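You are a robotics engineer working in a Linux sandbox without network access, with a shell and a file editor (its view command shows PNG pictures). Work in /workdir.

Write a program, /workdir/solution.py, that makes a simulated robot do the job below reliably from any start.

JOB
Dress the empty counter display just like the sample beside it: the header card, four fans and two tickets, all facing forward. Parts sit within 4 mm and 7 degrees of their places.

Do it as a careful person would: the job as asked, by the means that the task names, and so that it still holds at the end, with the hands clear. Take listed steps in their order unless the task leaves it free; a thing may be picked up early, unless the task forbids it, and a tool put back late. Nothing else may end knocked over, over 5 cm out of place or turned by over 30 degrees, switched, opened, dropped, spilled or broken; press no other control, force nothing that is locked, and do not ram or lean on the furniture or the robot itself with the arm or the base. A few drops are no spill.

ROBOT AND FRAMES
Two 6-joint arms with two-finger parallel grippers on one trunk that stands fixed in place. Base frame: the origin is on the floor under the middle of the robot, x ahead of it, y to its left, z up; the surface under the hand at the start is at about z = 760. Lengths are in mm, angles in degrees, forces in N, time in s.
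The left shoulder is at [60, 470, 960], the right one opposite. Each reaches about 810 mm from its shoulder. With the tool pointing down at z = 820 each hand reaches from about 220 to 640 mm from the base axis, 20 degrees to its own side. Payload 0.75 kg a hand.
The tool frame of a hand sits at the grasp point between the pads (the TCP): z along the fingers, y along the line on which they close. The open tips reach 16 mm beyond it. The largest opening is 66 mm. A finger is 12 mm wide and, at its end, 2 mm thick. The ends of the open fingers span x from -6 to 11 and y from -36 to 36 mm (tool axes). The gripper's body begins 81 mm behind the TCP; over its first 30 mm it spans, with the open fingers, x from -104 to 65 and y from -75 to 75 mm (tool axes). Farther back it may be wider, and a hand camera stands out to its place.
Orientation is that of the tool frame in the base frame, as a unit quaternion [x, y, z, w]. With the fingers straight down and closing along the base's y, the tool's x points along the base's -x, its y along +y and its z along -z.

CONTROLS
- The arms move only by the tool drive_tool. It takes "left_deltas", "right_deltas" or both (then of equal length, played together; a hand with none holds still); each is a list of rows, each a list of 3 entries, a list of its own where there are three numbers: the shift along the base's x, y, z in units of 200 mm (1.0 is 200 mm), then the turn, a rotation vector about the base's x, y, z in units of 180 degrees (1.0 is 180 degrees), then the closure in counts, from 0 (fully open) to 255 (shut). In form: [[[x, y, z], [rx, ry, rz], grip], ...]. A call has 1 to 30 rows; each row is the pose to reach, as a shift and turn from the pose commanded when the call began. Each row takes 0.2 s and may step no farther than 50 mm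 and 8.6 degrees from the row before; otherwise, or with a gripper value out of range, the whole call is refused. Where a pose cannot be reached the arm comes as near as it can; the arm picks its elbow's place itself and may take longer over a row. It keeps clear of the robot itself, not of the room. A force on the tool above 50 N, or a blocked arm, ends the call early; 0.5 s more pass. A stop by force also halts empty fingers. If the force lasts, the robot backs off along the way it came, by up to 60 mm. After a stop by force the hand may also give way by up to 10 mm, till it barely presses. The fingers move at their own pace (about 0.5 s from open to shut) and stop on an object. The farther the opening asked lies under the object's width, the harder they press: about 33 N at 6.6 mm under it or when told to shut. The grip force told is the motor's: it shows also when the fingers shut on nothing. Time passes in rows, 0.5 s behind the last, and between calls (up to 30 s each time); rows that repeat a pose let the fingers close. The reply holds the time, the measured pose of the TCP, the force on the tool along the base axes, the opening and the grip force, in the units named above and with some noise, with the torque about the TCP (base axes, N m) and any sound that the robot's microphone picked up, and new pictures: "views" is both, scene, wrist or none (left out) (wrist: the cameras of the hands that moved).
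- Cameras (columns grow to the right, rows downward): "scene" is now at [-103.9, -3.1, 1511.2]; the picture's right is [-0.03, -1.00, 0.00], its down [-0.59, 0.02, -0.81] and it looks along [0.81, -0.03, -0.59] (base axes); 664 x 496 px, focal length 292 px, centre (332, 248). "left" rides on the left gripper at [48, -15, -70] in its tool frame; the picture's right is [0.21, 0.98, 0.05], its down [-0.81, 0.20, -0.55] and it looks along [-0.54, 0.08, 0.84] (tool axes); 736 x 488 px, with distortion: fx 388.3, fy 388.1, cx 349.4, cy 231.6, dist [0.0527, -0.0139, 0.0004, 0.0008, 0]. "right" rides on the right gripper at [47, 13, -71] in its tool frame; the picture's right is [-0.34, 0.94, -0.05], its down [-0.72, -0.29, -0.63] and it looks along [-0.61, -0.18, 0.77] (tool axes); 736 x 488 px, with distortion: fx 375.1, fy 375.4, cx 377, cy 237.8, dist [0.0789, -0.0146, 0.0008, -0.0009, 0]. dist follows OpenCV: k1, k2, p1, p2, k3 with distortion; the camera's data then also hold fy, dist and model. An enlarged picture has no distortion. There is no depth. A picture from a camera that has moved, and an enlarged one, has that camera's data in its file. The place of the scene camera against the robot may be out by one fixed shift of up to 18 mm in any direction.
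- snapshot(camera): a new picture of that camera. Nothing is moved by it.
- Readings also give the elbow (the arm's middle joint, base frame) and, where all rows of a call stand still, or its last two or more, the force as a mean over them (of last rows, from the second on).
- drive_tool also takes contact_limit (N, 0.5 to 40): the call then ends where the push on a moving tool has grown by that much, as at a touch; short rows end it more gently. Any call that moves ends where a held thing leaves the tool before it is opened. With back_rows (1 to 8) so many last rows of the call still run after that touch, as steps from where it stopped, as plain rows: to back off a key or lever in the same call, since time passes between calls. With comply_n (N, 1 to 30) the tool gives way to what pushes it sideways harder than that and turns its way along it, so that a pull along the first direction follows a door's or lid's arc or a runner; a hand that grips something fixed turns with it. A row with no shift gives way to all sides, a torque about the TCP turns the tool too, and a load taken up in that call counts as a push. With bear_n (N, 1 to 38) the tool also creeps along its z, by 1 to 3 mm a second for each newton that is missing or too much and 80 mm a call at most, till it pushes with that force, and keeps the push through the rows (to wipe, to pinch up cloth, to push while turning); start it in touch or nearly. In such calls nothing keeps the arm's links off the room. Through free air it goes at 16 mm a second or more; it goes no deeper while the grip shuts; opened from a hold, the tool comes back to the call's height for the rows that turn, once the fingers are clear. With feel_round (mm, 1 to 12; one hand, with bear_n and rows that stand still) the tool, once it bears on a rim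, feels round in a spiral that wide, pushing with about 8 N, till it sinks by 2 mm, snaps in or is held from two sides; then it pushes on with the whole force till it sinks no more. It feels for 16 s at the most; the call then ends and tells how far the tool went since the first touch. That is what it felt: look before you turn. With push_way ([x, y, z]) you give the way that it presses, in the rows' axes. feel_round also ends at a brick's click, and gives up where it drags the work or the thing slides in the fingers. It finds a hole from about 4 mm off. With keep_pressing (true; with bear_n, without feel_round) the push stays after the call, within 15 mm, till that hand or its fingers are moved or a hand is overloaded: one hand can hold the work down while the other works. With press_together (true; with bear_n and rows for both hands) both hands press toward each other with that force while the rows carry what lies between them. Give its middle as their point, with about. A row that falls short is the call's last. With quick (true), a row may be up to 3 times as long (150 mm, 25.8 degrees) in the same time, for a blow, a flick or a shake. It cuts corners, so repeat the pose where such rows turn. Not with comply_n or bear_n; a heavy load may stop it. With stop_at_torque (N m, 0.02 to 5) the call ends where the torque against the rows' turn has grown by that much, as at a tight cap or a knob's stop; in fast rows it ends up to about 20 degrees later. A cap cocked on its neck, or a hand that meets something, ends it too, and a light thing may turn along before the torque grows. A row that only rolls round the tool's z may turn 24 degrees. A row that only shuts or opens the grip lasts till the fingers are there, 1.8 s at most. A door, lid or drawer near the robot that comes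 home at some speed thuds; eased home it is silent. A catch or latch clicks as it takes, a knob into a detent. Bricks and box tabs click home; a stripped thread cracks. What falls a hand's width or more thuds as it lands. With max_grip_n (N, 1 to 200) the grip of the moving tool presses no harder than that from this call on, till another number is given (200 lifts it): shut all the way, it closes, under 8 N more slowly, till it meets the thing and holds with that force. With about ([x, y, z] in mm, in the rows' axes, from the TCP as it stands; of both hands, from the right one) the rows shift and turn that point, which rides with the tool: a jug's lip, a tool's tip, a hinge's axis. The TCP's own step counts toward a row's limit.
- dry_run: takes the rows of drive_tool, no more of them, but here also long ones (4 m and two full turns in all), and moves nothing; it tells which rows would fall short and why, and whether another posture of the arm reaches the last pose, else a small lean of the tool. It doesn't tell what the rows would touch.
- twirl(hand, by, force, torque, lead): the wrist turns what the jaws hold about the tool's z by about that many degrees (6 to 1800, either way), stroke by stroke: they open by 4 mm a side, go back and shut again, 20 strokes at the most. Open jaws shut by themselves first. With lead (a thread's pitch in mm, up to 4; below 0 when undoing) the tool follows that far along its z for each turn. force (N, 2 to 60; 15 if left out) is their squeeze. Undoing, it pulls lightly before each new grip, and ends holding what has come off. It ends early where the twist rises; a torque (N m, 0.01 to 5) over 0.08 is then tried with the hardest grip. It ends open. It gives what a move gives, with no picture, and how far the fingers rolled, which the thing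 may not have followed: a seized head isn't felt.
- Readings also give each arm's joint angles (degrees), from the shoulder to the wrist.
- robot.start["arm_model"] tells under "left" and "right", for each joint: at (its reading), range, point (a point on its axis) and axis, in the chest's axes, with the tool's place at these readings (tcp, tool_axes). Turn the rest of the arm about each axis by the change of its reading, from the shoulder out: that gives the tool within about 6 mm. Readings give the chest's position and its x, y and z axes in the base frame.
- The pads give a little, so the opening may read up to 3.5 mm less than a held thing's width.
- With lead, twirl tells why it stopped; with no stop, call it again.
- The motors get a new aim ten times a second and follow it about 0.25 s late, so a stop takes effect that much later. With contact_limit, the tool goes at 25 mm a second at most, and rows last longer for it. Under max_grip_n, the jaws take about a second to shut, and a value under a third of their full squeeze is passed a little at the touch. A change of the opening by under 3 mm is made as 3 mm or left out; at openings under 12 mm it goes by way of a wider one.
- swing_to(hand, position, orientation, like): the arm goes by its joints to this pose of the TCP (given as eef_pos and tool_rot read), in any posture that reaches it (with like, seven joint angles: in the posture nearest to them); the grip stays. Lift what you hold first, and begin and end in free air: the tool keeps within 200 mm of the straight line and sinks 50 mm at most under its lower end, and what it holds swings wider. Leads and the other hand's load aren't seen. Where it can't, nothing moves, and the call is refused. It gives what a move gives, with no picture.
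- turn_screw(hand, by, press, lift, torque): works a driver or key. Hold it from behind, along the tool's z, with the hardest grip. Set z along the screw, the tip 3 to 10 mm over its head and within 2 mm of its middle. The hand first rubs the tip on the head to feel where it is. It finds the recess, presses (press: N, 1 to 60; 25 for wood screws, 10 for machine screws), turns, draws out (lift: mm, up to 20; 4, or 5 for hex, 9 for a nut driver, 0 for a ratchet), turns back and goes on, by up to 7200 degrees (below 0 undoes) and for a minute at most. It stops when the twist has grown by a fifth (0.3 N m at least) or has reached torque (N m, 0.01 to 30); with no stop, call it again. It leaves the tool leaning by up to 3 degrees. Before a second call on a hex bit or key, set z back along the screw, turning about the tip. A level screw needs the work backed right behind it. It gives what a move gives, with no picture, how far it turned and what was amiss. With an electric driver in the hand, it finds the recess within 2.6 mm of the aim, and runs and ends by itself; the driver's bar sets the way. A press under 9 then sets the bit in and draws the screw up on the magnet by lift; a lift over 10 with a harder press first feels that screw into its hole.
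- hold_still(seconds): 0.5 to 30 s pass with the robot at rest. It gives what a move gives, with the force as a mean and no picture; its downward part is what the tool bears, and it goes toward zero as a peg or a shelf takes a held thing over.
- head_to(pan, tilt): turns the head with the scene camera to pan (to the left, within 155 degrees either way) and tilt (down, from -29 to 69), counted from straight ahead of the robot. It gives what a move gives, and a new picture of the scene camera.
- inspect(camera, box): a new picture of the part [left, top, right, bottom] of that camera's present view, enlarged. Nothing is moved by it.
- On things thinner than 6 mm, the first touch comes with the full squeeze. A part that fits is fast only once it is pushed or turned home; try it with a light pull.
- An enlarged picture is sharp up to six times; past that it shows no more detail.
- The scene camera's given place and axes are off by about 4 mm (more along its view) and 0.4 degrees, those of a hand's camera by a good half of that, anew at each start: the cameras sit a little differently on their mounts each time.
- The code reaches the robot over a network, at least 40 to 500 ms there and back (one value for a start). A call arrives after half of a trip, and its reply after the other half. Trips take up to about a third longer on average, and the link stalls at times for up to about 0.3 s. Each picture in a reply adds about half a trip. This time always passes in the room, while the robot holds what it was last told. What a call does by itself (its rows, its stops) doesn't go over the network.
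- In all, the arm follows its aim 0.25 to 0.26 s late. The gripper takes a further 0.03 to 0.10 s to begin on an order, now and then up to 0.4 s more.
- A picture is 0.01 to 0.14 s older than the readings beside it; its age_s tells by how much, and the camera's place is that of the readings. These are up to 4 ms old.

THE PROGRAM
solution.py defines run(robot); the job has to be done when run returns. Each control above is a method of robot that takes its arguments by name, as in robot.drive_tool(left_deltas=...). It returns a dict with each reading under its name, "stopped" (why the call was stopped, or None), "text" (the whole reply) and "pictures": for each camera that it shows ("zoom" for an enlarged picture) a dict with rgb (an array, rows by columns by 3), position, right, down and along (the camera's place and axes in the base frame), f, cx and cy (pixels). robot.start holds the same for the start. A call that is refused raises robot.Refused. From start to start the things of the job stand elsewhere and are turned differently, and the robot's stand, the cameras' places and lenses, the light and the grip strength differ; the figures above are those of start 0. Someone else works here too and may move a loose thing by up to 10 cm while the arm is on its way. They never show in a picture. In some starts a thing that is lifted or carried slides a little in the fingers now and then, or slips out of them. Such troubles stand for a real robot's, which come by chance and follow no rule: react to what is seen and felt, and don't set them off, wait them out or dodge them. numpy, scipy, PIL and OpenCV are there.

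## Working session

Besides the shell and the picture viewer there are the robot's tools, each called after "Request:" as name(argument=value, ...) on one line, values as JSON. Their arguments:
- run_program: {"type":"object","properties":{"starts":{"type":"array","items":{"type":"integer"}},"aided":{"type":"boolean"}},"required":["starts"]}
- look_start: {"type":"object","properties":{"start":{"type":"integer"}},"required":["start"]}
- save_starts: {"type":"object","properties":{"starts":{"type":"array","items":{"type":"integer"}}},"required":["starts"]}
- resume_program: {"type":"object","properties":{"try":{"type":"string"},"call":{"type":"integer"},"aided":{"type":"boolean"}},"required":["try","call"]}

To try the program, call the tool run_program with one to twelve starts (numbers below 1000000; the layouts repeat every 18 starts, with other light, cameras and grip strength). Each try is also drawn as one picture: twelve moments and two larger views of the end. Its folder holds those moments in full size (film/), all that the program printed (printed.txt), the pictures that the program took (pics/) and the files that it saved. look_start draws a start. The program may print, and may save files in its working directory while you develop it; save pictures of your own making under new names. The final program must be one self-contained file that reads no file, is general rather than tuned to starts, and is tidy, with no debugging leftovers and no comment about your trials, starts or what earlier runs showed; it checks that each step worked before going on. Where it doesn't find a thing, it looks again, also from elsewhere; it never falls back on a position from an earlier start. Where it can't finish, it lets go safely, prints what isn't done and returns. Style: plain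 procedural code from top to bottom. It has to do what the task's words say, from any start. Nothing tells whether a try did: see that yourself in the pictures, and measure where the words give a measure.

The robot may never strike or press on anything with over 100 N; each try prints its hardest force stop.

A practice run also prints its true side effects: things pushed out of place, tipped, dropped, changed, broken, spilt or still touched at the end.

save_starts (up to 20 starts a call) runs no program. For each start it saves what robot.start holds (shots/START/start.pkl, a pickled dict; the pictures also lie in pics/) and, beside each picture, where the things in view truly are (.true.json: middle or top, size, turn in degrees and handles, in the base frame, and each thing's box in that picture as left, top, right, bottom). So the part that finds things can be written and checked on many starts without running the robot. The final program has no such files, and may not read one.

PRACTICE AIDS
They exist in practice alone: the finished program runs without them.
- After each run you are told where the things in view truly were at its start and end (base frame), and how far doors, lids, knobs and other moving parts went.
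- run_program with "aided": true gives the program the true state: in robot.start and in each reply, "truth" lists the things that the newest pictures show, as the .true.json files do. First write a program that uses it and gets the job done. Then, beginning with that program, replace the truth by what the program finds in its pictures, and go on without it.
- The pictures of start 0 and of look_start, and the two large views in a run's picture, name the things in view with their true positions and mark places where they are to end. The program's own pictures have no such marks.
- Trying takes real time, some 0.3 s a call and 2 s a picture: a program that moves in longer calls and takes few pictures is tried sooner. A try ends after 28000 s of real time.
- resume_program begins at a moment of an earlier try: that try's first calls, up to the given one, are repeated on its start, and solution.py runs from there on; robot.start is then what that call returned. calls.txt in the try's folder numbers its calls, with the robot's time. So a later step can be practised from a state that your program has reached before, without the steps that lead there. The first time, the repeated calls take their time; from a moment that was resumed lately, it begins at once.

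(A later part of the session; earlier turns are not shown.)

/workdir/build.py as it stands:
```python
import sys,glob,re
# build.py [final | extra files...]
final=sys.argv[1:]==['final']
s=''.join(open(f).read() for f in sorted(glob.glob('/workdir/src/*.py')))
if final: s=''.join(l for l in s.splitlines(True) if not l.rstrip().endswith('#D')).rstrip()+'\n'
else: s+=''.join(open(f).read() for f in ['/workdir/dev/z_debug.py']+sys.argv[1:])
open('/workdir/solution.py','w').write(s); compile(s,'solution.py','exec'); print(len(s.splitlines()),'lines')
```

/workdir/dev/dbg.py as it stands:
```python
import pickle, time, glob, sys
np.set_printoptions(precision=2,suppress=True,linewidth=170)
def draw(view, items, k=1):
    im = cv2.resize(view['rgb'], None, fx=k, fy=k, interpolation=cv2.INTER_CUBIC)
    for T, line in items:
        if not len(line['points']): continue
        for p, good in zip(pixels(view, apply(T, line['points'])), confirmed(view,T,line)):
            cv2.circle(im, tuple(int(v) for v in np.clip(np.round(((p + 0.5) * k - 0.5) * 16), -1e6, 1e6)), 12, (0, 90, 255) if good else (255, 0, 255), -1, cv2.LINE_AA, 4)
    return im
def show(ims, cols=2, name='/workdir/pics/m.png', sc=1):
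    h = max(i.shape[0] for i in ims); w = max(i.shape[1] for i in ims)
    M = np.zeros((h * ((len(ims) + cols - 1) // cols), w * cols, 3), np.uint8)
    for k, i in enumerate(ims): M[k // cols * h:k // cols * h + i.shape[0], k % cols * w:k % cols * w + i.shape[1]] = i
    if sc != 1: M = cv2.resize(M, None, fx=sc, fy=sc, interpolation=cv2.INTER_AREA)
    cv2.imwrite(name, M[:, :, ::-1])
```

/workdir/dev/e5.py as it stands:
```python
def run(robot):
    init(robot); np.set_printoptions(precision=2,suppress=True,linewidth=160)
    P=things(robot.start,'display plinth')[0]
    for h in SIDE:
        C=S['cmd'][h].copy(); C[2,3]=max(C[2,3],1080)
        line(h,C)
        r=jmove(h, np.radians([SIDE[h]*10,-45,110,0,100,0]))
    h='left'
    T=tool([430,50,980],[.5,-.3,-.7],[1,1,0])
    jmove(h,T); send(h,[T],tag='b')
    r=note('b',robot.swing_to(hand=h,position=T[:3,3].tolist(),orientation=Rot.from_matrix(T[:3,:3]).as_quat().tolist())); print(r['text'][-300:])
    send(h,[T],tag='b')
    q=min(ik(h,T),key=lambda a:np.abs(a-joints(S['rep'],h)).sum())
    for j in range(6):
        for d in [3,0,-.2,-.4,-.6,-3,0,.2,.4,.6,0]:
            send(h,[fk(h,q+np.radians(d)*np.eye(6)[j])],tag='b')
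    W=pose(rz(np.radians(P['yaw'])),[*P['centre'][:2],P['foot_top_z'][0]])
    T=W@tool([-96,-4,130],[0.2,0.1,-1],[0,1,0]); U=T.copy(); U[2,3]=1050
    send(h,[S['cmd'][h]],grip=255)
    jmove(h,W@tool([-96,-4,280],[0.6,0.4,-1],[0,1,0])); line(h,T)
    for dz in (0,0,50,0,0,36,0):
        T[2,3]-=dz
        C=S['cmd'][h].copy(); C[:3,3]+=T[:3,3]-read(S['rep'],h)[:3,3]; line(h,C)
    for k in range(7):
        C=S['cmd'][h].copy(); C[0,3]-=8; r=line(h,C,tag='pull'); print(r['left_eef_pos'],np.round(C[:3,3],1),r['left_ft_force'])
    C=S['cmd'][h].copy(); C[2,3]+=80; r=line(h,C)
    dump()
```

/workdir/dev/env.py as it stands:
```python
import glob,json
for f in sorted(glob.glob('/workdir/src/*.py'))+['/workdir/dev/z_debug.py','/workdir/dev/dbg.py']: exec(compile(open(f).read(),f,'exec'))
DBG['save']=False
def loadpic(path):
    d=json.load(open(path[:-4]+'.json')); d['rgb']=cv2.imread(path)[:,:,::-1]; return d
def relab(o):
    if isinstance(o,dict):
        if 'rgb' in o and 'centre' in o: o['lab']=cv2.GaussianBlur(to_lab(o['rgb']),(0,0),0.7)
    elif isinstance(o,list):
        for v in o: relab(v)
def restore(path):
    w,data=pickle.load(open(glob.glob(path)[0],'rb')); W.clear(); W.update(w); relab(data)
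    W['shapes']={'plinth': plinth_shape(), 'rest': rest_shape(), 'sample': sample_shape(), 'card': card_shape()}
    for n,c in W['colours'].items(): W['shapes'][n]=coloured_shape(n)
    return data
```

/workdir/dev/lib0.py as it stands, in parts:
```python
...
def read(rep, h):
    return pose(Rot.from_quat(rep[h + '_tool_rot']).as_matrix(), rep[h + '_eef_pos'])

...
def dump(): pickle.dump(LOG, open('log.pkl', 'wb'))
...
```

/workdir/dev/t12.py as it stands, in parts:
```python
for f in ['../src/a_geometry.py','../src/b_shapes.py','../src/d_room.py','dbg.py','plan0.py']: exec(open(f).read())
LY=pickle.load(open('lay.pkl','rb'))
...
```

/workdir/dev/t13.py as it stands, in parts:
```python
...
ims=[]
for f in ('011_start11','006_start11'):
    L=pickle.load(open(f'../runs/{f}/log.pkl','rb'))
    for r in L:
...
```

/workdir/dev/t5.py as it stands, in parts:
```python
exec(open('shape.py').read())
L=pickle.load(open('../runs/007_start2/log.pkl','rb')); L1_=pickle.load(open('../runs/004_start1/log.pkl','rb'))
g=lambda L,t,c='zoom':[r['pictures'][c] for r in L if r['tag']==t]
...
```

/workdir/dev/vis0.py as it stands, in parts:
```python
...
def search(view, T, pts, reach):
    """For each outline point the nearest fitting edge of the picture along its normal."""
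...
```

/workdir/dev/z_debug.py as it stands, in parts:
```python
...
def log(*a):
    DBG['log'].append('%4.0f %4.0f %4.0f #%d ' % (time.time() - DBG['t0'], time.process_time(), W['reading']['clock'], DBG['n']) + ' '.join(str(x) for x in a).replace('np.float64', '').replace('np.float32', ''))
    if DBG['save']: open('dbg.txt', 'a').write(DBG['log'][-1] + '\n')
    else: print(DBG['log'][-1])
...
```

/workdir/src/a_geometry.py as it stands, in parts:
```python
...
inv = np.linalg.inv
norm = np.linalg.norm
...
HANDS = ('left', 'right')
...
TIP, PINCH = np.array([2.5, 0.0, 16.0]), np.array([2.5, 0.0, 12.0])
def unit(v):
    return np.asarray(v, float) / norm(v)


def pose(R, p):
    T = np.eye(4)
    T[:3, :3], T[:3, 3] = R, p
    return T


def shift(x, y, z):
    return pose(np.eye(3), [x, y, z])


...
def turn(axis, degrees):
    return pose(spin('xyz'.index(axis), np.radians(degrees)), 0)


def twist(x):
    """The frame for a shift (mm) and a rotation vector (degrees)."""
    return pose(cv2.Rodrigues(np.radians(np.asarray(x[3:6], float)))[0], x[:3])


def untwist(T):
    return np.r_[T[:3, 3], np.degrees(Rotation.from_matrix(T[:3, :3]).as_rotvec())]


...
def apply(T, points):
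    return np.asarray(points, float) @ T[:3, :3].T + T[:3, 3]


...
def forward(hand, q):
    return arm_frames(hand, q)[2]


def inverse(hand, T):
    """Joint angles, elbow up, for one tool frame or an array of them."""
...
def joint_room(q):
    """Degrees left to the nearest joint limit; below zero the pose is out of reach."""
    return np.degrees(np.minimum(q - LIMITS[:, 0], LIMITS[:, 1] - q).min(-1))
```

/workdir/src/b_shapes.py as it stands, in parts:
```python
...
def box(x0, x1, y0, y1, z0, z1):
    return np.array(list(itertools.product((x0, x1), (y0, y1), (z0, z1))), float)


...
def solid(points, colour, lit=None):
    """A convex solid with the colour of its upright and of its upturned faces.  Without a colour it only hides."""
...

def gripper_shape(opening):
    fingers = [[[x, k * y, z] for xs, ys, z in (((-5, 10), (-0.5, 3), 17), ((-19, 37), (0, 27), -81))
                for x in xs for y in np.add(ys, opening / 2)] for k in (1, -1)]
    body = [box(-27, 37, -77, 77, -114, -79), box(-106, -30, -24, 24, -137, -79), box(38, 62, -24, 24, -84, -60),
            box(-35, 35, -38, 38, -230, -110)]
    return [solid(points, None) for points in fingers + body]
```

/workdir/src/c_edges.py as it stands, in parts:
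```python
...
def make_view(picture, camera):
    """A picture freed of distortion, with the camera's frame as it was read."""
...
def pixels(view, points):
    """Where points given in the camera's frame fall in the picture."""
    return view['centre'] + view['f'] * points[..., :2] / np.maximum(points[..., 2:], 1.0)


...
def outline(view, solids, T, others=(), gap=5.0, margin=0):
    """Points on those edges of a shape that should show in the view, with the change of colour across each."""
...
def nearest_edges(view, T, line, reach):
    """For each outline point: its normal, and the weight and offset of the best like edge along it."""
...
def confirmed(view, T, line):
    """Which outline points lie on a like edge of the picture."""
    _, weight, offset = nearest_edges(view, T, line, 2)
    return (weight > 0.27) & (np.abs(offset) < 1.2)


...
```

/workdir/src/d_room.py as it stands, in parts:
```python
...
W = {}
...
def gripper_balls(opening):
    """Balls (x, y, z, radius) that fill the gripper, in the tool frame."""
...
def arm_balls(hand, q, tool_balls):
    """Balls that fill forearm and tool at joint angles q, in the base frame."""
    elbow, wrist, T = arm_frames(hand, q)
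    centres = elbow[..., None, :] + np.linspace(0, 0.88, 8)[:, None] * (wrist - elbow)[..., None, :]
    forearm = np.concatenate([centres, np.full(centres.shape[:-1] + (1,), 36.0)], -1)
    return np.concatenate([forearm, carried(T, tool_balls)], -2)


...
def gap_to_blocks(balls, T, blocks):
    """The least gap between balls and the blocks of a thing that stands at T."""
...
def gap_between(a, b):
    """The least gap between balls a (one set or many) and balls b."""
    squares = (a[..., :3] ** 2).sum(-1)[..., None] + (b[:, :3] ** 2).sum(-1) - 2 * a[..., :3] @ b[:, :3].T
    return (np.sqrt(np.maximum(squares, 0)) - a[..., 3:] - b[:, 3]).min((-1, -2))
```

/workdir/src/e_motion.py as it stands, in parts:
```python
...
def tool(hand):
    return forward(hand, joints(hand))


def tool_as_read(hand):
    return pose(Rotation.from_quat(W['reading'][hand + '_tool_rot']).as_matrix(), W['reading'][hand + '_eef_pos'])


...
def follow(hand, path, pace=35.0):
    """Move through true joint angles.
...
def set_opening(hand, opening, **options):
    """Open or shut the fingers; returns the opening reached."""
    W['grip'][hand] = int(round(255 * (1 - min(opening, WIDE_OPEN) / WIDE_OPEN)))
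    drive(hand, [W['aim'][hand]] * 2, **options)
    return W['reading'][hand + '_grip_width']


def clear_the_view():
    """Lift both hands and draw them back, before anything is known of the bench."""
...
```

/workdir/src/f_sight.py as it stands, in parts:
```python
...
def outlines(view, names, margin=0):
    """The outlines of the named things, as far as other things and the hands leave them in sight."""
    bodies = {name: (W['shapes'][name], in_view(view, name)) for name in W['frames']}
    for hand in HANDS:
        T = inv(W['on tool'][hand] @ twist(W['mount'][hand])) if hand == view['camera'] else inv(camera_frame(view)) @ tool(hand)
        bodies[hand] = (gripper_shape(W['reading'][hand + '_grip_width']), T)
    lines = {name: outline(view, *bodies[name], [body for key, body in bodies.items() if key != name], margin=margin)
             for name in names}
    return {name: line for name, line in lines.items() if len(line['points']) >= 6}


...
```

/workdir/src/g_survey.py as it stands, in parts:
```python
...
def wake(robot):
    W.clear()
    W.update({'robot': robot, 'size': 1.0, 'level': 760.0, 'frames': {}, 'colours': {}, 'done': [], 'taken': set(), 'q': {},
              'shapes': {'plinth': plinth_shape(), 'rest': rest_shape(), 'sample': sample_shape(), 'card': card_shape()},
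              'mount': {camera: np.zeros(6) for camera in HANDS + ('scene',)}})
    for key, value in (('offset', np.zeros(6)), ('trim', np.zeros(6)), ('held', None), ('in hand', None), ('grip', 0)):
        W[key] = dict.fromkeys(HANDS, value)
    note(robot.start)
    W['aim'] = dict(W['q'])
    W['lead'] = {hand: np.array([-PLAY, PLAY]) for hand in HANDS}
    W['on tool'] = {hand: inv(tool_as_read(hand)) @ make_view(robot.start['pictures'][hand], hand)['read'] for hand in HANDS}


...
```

View /workdir/pics/m.png

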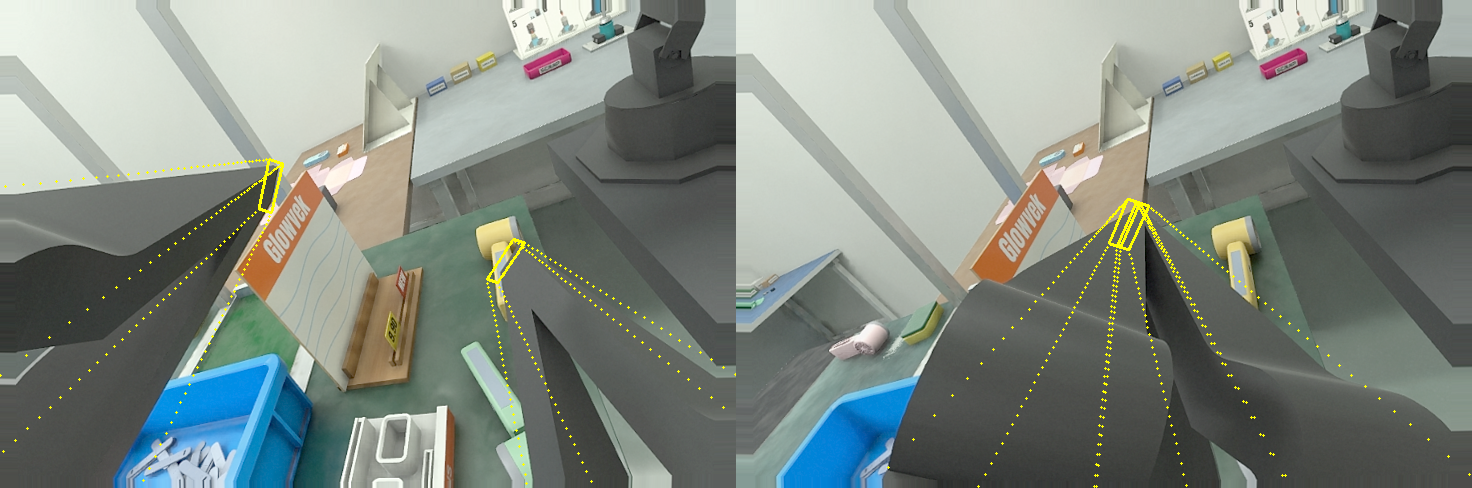

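```bash
cd /workdir/dev; cat > t18.py <<'E'
exec(open('env.py').read())
obs=[]; groups=[]
def add(rep,p,h,g):
    W['reading']=rep; v=make_view(p,h)
    if (g,h) not in groups: groups.append((g,h))
    obs.append(dict(v=v,T0=inv(v['read'])@tool_as_read(h),w=rep[h+'_grip_width'],g=groups.index((g,h))))
for f in sorted(glob.glob('../shots/*/start.pkl')):
    r=pickle.load(open(f,'rb'))
    for h in HANDS: add(r,r['pictures'][h],h,f.split('/')[-2])
for f in ('007_start2','006_start1','006_start11'):
    L=pickle.load(open(f'../runs/{f}/log.pkl','rb')); n=0
    for r in L[1:]:
        if 'left_eef_pos' in r: last=r
        for h,p in r.get('pictures',{}).items():
            if h in HANDS:
                n+=1
                if (r['tag']=='finger' and last[h+'_grip_width']>20) or (n%4==0 and last[h+'_grip_width']>60): add(last,p,h,f[9:])
print(len(obs),len(groups))
P=dict(xa=-4,xb=9,ka=.145,kb=.28,h0=0,toe=0.02,t0=2,t1=.24,zt=16.)
def pts(p,w):
    g=type('o',(),p)
    return [np.array([[x,k*(w/2+g.h0+y),g.zt-s] for s in (0,36) for x in (g.xa-g.ka*s,g.xb+g.kb*s) for y in (g.toe*s,g.t0+g.t1*s)]) for k in (1,-1)]
def model(p,w): return [solid(a,(22,22,22),(22,22,22)) for a in pts(p,w)]+[solid(box(-16,26,k*(w/2-3),k*(w/2+16),-23,-18),None) for k in(1,-1)]
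free=list(P); X=np.zeros((len(groups),6)); P0=dict(P)
for reach in (16,14,12,9,6,5,4,3,3,2,2):
    n=len(free)+X.size; Js=[];rs=[];ws=[]; Ms={}
    for o in obs:
        w=round(o['w']); M=Ms.setdefault(w,None) or model(P,w); Ms[w]=M
        T=o['T0']@twist(X[o['g']]); v=o['v']; l=outline(v,M,T); l['steps']=np.sign(l['steps'][:,:1])*[1,0,0]; o['l']=l; o['T']=T
        nn,wt,off=nearest_edges(v,T,l,reach); uv=pixels(v,apply(T,l['points'])); J=np.zeros((len(off),n))
        Q=np.concatenate(pts(P,w)); E=np.concatenate([M[0]['edges'],M[1]['edges']+8]); A,B=Q[E[:,0]],Q[E[:,1]]
        t=np.clip(((l['points'][:,None]-A)*(B-A)).sum(2)/((B-A)**2).sum(1),0,1); e=norm(A+t[...,None]*(B-A)-l['points'][:,None],axis=2).argmin(1); t=t[np.arange(len(e)),e][:,None]
        for j,k in enumerate(free):
            Q=np.concatenate(pts({**P,k:P[k]+1e-3},w)); J[:,j]=((pixels(v,apply(T,Q[E[e,0]]*(1-t)+Q[E[e,1]]*t))-uv)*nn).sum(1)*1e3
        for j in range(6): J[:,len(free)+6*o['g']+j]=((pixels(v,apply(o['T0']@twist(X[o['g']]+1e-3*np.eye(6)[j]),l['points']))-uv)*nn).sum(1)*1e3
        Js.append(J);rs.append(off);ws.append(wt)
    J,r,w=map(np.concatenate,(Js,rs,ws)); dx=np.zeros(n)
    sig=np.r_[[1,1,.1,.1,.3,.1,.5,.1,.3],np.tile([1.5,1.5,2.5,.2,.2,.2],len(X))]; cur=np.r_[[P[k]-P0[k] for k in free],X.ravel()]
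    for s in (reach,reach/2,reach/3):
        wt=0.3*w/(1+((r-J@dx)/s)**2)**1.5/max(1,reach/3)**2; H=J.T@(J*wt[:,None])+np.diag(sig**-2.)
        dx=np.linalg.solve(H,J.T@(wt*r)-cur/sig**2)
    for j,k in enumerate(free): P[k]+=dx[j]
    X+=dx[len(free):].reshape(-1,6)
print({k:round(float(a),3) for k,a in P.items()})
for h in HANDS:
    i=[k for k,g in enumerate(groups) if g[1]==h]; print(h,X[i].mean(0),X[i].std(0))
print([(g,X[k,:3].round(1)) for k,g in enumerate(groups) if g[0] in('5','9','1','2','11')])
print(np.percentile([confirmed(o['v'],o['T'],o['l']).mean() for o in obs],[5,25,50,75]))
show([draw(dict(o['v'],rgb=(255*(o['v']['rgb']/255)**.6).astype(np.uint8)),[(o['T'],o['l'])])[100:400] for o in (obs[2],obs[3],obs[-3],obs[54])])
E
python3 t18.py
```

```text
69 48
{'xa': -1.319, 'xb': 8.684, 'ka': 0.336, 'kb': 0.218, 'h0': 0.058, 'toe': 0.087, 't0': 1.805, 't1': 0.372, 'zt': 15.833}
left [ 0.34  0.43 -0.89 -0.02  0.    0.01] [1.63 1.19 1.85 0.03 0.01 0.04]
right [-0.12 -0.44  0.41  0.01  0.   -0.02] [1.83 1.64 1.89 0.03 0.01 0.05]
[(('1', 'left'), array([-1.6, -1.5, -0.3])), (('1', 'right'), array([ 0.3, -0.4, -1.1])), (('11', 'left'), array([ 0.5, -0.5, -1.7])), (('11', 'right'), array([-0.3, -1.3, -0.4])), (('2', 'left'), array([ 0.9,  0.2, -1.2])), (('2', 'right'), array([ 1.1, -1.1, -0.7])), (('5', 'left'), array([ 0.5, -1.4, -2.2])), (('5', 'right'), array([-0.8,  1.9,  0.6])), (('9', 'left'), array([ 3.7,  0.6, -2.3])), (('9', 'right'), array([ 0.1, -2.1,  3.5]))]
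[0.52 0.76 0.85 0.93]
```

View /workdir/pics/m.png

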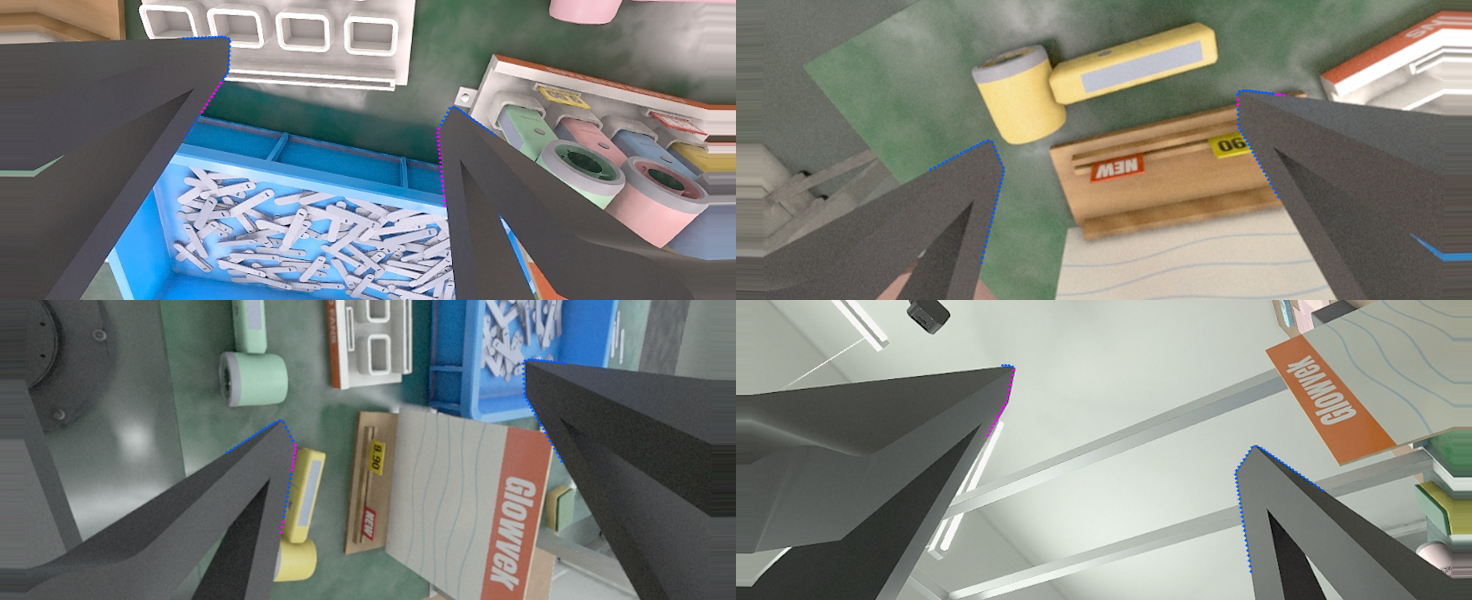

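```bash
cd /workdir && python3 - <<'E'
s=open('src/b_shapes.py').read()
a=s.index("def gripper_shape")
s=s[:a]+'''def fingertips_shape(opening):
    tips = [solid([[x, k * (opening / 2 + y), z] for xs, ys, z in (((-1.3, 8.7), (0.06, 1.86), 15.8), ((-13.4, 16.5), (3.2, 15.3), -20.2))
                   for x in xs for y in ys], (0, 0, 0)) for k in (1, -1)]
    return tips + [solid(box(-16, 26, k * (opening / 2 - 3), k * (opening / 2 + 16), -23, -18), None) for k in (1, -1)]


def gripper_shape(opening):
    half = opening / 2
    parts = [box(-27, 37, -77, 77, -114, -82), box(-106, -30, -24, 24, -137, -79), box(38, 62, -24, 24, -84, -60),
             box(-35, 35, -38, 38, -230, -110)]
    for k in (1, -1):
        parts += [box(-15, 37, k * (half + 1), k * (half + 24), -82, -48),
                  [[x, k * (half + y), z] for xs, ys, z in (((-4, 9.5), (-0.3, 3), 16.5), ((-25, 34), (2, 36), -81))
                   for x in xs for y in ys]]
    return [solid(points, None) for points in parts]


'''
open('src/b_shapes.py','w').write(s)
E
cat > dev/e8.py <<'E'
def toolpose(p,z,roll):
    z=unit(z); x=unit(np.array([0,0,1.])-z*z[2]+[1e-3,0,0]); return pose(np.column_stack([x,np.cross(z,x),z]),p)@turn('z',roll)
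def dry(h,Ts):
    S=forward(h,W['aim'][h])
    rows=[[((T[:3,3]-S[:3,3])/200).tolist(),(untwist(T@inv(S))[3:]/180).tolist(),W['grip'][h]] for T in Ts]
    return W['robot'].dry_run(**{h+'_deltas':rows})
@guarded
def run(robot):
    wake(robot); clear_the_view(); rng=np.random.default_rng(0); out=[]
    set_opening('right',0); set_opening('left',30)
    follow('left',[inverse('left',toolpose([330,470,1100],[.2,0,-1],0))])
    n=0
    while n<40:
        T=toolpose([rng.uniform(150,300),470+rng.uniform(-300,100),980],[rng.uniform(-.7,.7),rng.uniform(-.9,.9),-1],rng.uniform(-180,180))
        Ts=[shift(0,0,-6*k)@T for k in range(30)]
        if joint_room(inverse('left',np.array(Ts))).min()<0: continue
        r=dry('left',Ts); out.append(('body',Ts,r['text'])); n+=1
    log({k:v for k,v in r.items()})
    follow('left',[inverse('left',toolpose([330,170,1130],[.5,-1,-.5],0))])
    for roll in (0,70,-70):
        R=toolpose([340,-10,1100],[.5,1,-.4],roll); follow('right',[inverse('right',R)]); n=0
        while n<40:
            z=rng.normal(size=3); T=toolpose(apply(tool('right'),PINCH)+rng.normal(size=3)*10,z,rng.uniform(-180,180))
            if not -0.5<unit(z)@R[:3,2]<0.5: continue
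            Ts=[T@shift(0,0,-87+3*k) for k in range(30)]
            if joint_room(inverse('left',np.array(Ts))).min()<10: continue
            out.append(('hand',Ts,dry('left',Ts)['text'],W['q']['right'],W['aim']['right'])); n+=1
    pickle.dump(out,open('dry.pkl','wb'))
E
python3 build.py dev/e8.py
```

```text
1123 lines
```

Request:
run_program(starts=[0], aided=true)

```text
start 0: the program ran to its end; ended at 27 s after 9 calls; force stops 0; side effects: none; picture: runs/014_start0/film.png
truly, at the start (base frame, mm): display plinth middle [644.0, 132.0, 778.0], turned -88.0 degrees; header card middle [630.0, -177.0, 877.0], turned -91.0 degrees; display fan middle [530.0, 187.0, 783.0], turned -97.0 degrees; display fan middle [412.0, -165.0, 783.0], turned -107.0 degrees; display fan middle [608.0, 431.0, 783.0], turned -73.0 degrees; display fan middle [436.0, 25.0, 783.0], turned -98.0 degrees; shelf ticket middle [557.0, -222.0, 788.0], turned -91.0 degrees; shelf ticket middle [558.0, -130.0, 788.0], turned -91.0 degrees; card rest middle [593.0, -177.0, 775.0], turned -91.0 degrees
truly, at the end (base frame, mm): display plinth middle [644.0, 132.0, 778.0], turned -88.0 degrees; header card middle [630.0, -177.0, 877.0], turned -91.0 degrees; display fan middle [530.0, 187.0, 783.0], turned -97.0 degrees; display fan middle [412.0, -165.0, 783.0], turned -107.0 degrees; display fan middle [608.0, 431.0, 783.0], turned -73.0 degrees; display fan middle [436.0, 25.0, 783.0], turned -98.0 degrees; shelf ticket middle [557.0, -222.0, 788.0], turned -91.0 degrees; shelf ticket middle [558.0, -130.0, 788.0], turned -91.0 degrees
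EXC
```

```bash
cd /workdir && cat runs/014_start*/dbg.txt | cut -c1-620; python3 - <<'E'
import pickle
o=pickle.load(open('runs/014_start0/dry.pkl','rb'))
for r in o[:3]+o[40:46]: print(r[0],r[2][:330])
E
```

```text
  17    1   27 #0 STOP None ['left hand out of reach, approached as far as the arm can: row 29 (row 29: joint 6 at its end (1 is at the shoulder); short by 3.0 mm and 4.0 degrees)']
  17    1   27 #0 Traceback (most recent call last):
  File "solution.py", line 1093, in run
    try: f(robot)
         ~^^^^^^^
  File "solution.py", line 1106, in run
    follow('left',[inverse('left',toolpose([330,470,1100],[.2,0,-1],0))])
    ~~~~~~^^^^^^^^^^^^^^^^^^^^^^^^^^^^^^^^^^^^^^^^^^^^^^^^^^^^^^^^^^^^^^^
  File "solution.py", line 640, in follow
    drive(hand, aims + aims[-1:], pace)
    ~~~~~^^^^^^^^^^^^^^^^^^^^^^^^^^^^^^
  File "solution.py", line 624, in drive
    raise Setback(reply['stopped'] or f'the {hand} arm fell short')
<run_path>.Setback: the left arm fell short
Traceback (most recent call last):
  File "<stdin>", line 2, in <module>
FileNotFoundError: [Errno 2] No such file or directory: 'runs/014_start0/dry.pkl'
```

```bash
cd /workdir && sed -i 's/x=unit(np.array(\[0,0,1.\])-z\*z\[2\]+\[1e-3,0,0\])/x=-unit(np.array([0,0,1.])-z*z[2]+[1e-3,0,0])/' dev/e8.py && python3 build.py dev/e8.py && python3 - <<'E'
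exec(open('solution.py').read())
for h,T in [('left',toolpose([330,470,1100],[.2,0,-1],0)),('left',toolpose([330,170,1130],[.5,-1,-.5],0))]+[('right',toolpose([340,-10,1100],[.5,1,-.4],r)) for r in (0,70,-70)]: print(np.degrees(inverse(h,T)))
E
```

```text
1123 lines
[  0.   -23.85 106.7    0.    85.84   0.  ]
[-36.   -23.16 122.32 -56.91  30.14  64.87]
[ 56.12   1.18 106.58  73.24   7.19 -75.34]
[ 56.12   1.18 106.58  73.24   7.19  -5.34]
[  56.12    1.18  106.58   73.24    7.19 -145.34]
```

Request:
run_program(starts=[0], aided=true)

```text
start 0: the program ran to its end; ended at 122 s after 173 calls; force stops 0; side effects: none; picture: runs/015_start0/film.png
truly, at the start (base frame, mm): display plinth middle [644.0, 132.0, 778.0], turned -88.0 degrees; header card middle [630.0, -177.0, 877.0], turned -91.0 degrees; display fan middle [530.0, 187.0, 783.0], turned -97.0 degrees; display fan middle [412.0, -165.0, 783.0], turned -107.0 degrees; display fan middle [608.0, 431.0, 783.0], turned -73.0 degrees; display fan middle [436.0, 25.0, 783.0], turned -98.0 degrees; shelf ticket middle [557.0, -222.0, 788.0], turned -91.0 degrees; shelf ticket middle [558.0, -130.0, 788.0], turned -91.0 degrees; card rest middle [593.0, -177.0, 775.0], turned -91.0 degrees
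truly, at the end (base frame, mm): display plinth middle [644.0, 132.0, 778.0], turned -88.0 degrees; header card middle [630.0, -177.0, 877.0], turned -91.0 degrees; display fan middle [530.0, 187.0, 783.0], turned -97.0 degrees; display fan middle [412.0, -165.0, 783.0], turned -107.0 degrees; display fan middle [608.0, 431.0, 783.0], turned -73.0 degrees; display fan middle [436.0, 25.0, 783.0], turned -98.0 degrees; shelf ticket middle [557.0, -222.0, 788.0], turned -91.0 degrees
```

```bash
cd /workdir && cat runs/015_start*/dbg.txt | cut -c1-620; python3 - <<'E'
import pickle
o=pickle.load(open('runs/015_start0/dry.pkl','rb'))
for r in o[:3]+o[40:46]: print(r[0],r[2][:330])
E
```

```text
  29    1   23 #0 {'stopped': None, 'text': "left hand would fall short: row 29, 30 (row 29: the arm would meet the robot's body; short by 7.0 mm and 0.0 degrees; no clear posture reaches the last pose from here; it does with the tool turned by [-2.0, 14.0, 4.0] degrees about the base axes)", 'left hand would fall short': "row 29, 30 (row 29: the arm would meet the robot's body; short by 7.0 mm and 0.0 degrees; no clear posture reaches the last pose from here; it does with the tool turned by [-2.0, 14.0, 4.0] degrees about the base axes)", 'truth': [{'name': 'display plinth', 'centre': [644.0, 132.0, 778.0], 'siz
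body every row is in reach
body every row is in reach
body left hand would fall short: row 13, 14, 15, 16, 17, 18, 19, 20, 21, 22, 23, 24, 25, 26, 27, 28, 29, 30 (row 13: the arm would meet the robot's body; short by 7.0 mm and 0.0 degrees; no clear posture reaches the last pose from here)
hand left hand would fall short: row 1, 2, 3, 4, 5, 6, 7, 8, 9, 10, 11, 12, 13, 14, 15, 16, 17, 18, 19, 20, 21, 22, 23, 24, 25, 26, 27, 28, 29, 30 (row 1: the arm can't take that pose from this posture; short by 151.0 mm and 50.0 degrees; another posture of the arm reaches the last pose)
hand every row is in reach
hand every row is in reach
hand every row is in reach
hand left hand would fall short: row 1, 2, 3, 4, 5, 6, 7, 8, 9, 10, 11, 12, 13, 14, 15, 16, 17, 18, 19, 20, 21, 22, 23, 24, 25, 26, 27, 28, 29, 30 (row 1: joint 4 at its end (1 is at the shoulder); short by 121.0 mm and 77.0 degrees; another posture of the arm reaches the last pose)
hand left hand would fall short: row 1, 2, 3, 4, 5, 6 (row 1: the arm can't take that pose from this posture; short by 99.0 mm and 41.0 degrees; another posture of the arm reaches the last pose)
```

```bash
cd /workdir/dev && cat > t19.py <<'E'
exec(open('env.py').read()); import re,collections
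o=pickle.load(open('../runs/015_start0/dry.pkl','rb')); res=collections.defaultdict(list)
for r in o:
    m=re.search(r'\(row (\d+): ([^;]*);',r[2]); k=int(m[1])-1 if m else 29; why=m[2] if m else 'ok'
    q=inverse('left',r[1][k]); b=arm_balls('left',q,gripper_balls(30))
    if r[0]=='hand':
        res[why].append((k,int(gap_between(b,arm_balls('right',r[4],gripper_balls(0))))) if m else int(gap_between(b,arm_balls('right',r[4],gripper_balls(0)))))
    elif k>0:
        i=np.argmin([gap_to_blocks(x[None],np.eye(4),(-300,200,-700,700,0,833)) for x in b])
        res['body '+why].append((int(gap_to_blocks(b,np.eye(4),(-300,200,-700,700,0,833))),int(gap_to_blocks(b,np.eye(4),(-20,140,390,550,0,990))),int(b[i,0])))
for k,v in res.items(): print(k,sorted(v))
E
python3 t19.py
```

```text
body ok [(-17, 29, 185), (-10, 11, 196), (-10, 118, 191), (-10, 161, 205), (-9, 50, 193), (-6, 50, 195), (2, 37, 208), (2, 40, 188), (2, 58, 205), (7, 66, 210), (9, 76, 115), (15, 33, 225), (17, 77, 219), (18, 73, 230), (19, 119, 204), (21, 34, 185), (28, 88, 231), (31, 79, 234), (41, 96, 244), (42, 85, 249), (54, 161, 257), (64, 145, 267), (65, 125, 268)]
body the arm would meet the robot's body [(-17, 32, 183), (-14, 65, 190), (-14, 122, 188), (-12, 185, 186), (-11, 59, 187), (-10, 60, 184), (-8, 138, 198), (-7, 101, 185), (-4, 9, 197), (-1, 40, 160), (0, -8, 171), (0, 118, 152), (27, 9, 186), (55, -9, 185)]
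the arm can't take that pose from this posture [(0, 16), (0, 19), (0, 36), (0, 40), (0, 57), (0, 58), (0, 58), (0, 58), (0, 60), (0, 61), (0, 61), (0, 64), (0, 66), (0, 67), (0, 68), (0, 69), (0, 69), (0, 73), (0, 73), (0, 75), (0, 75), (0, 79), (0, 85)]
ok [-25, -25, -24, -22, -19, -18, -18, -17, -16, -16, -12, -10, -10, -9, -8, -8, -7, -7, -7, -7, -7, -6, -6, -6, -6, -5, -5, -5, -5, -5, -5, -5, -5, -4, -4, -4, -4, -4, -4, -4, -3, -3, -3, -3, -3, -2, -2, -2, -2, -2, -2, -1, -1, -1, -1, 0, 0, 0, 0, 0, 1, 1, 1, 2, 2, 3, 3, 5, 6, 6, 7, 9, 10, 14, 21]
joint 4 at its end (1 is at the shoulder) [(0, 38), (0, 39), (0, 43), (0, 46), (0, 48), (0, 51), (0, 54), (0, 59), (0, 61), (0, 68), (0, 69), (0, 70), (0, 70), (0, 72), (0, 77), (0, 77), (0, 80), (0, 82), (0, 82), (0, 83), (0, 90)]
joint 6 at its end (1 is at the shoulder) [(0, 77)]
```

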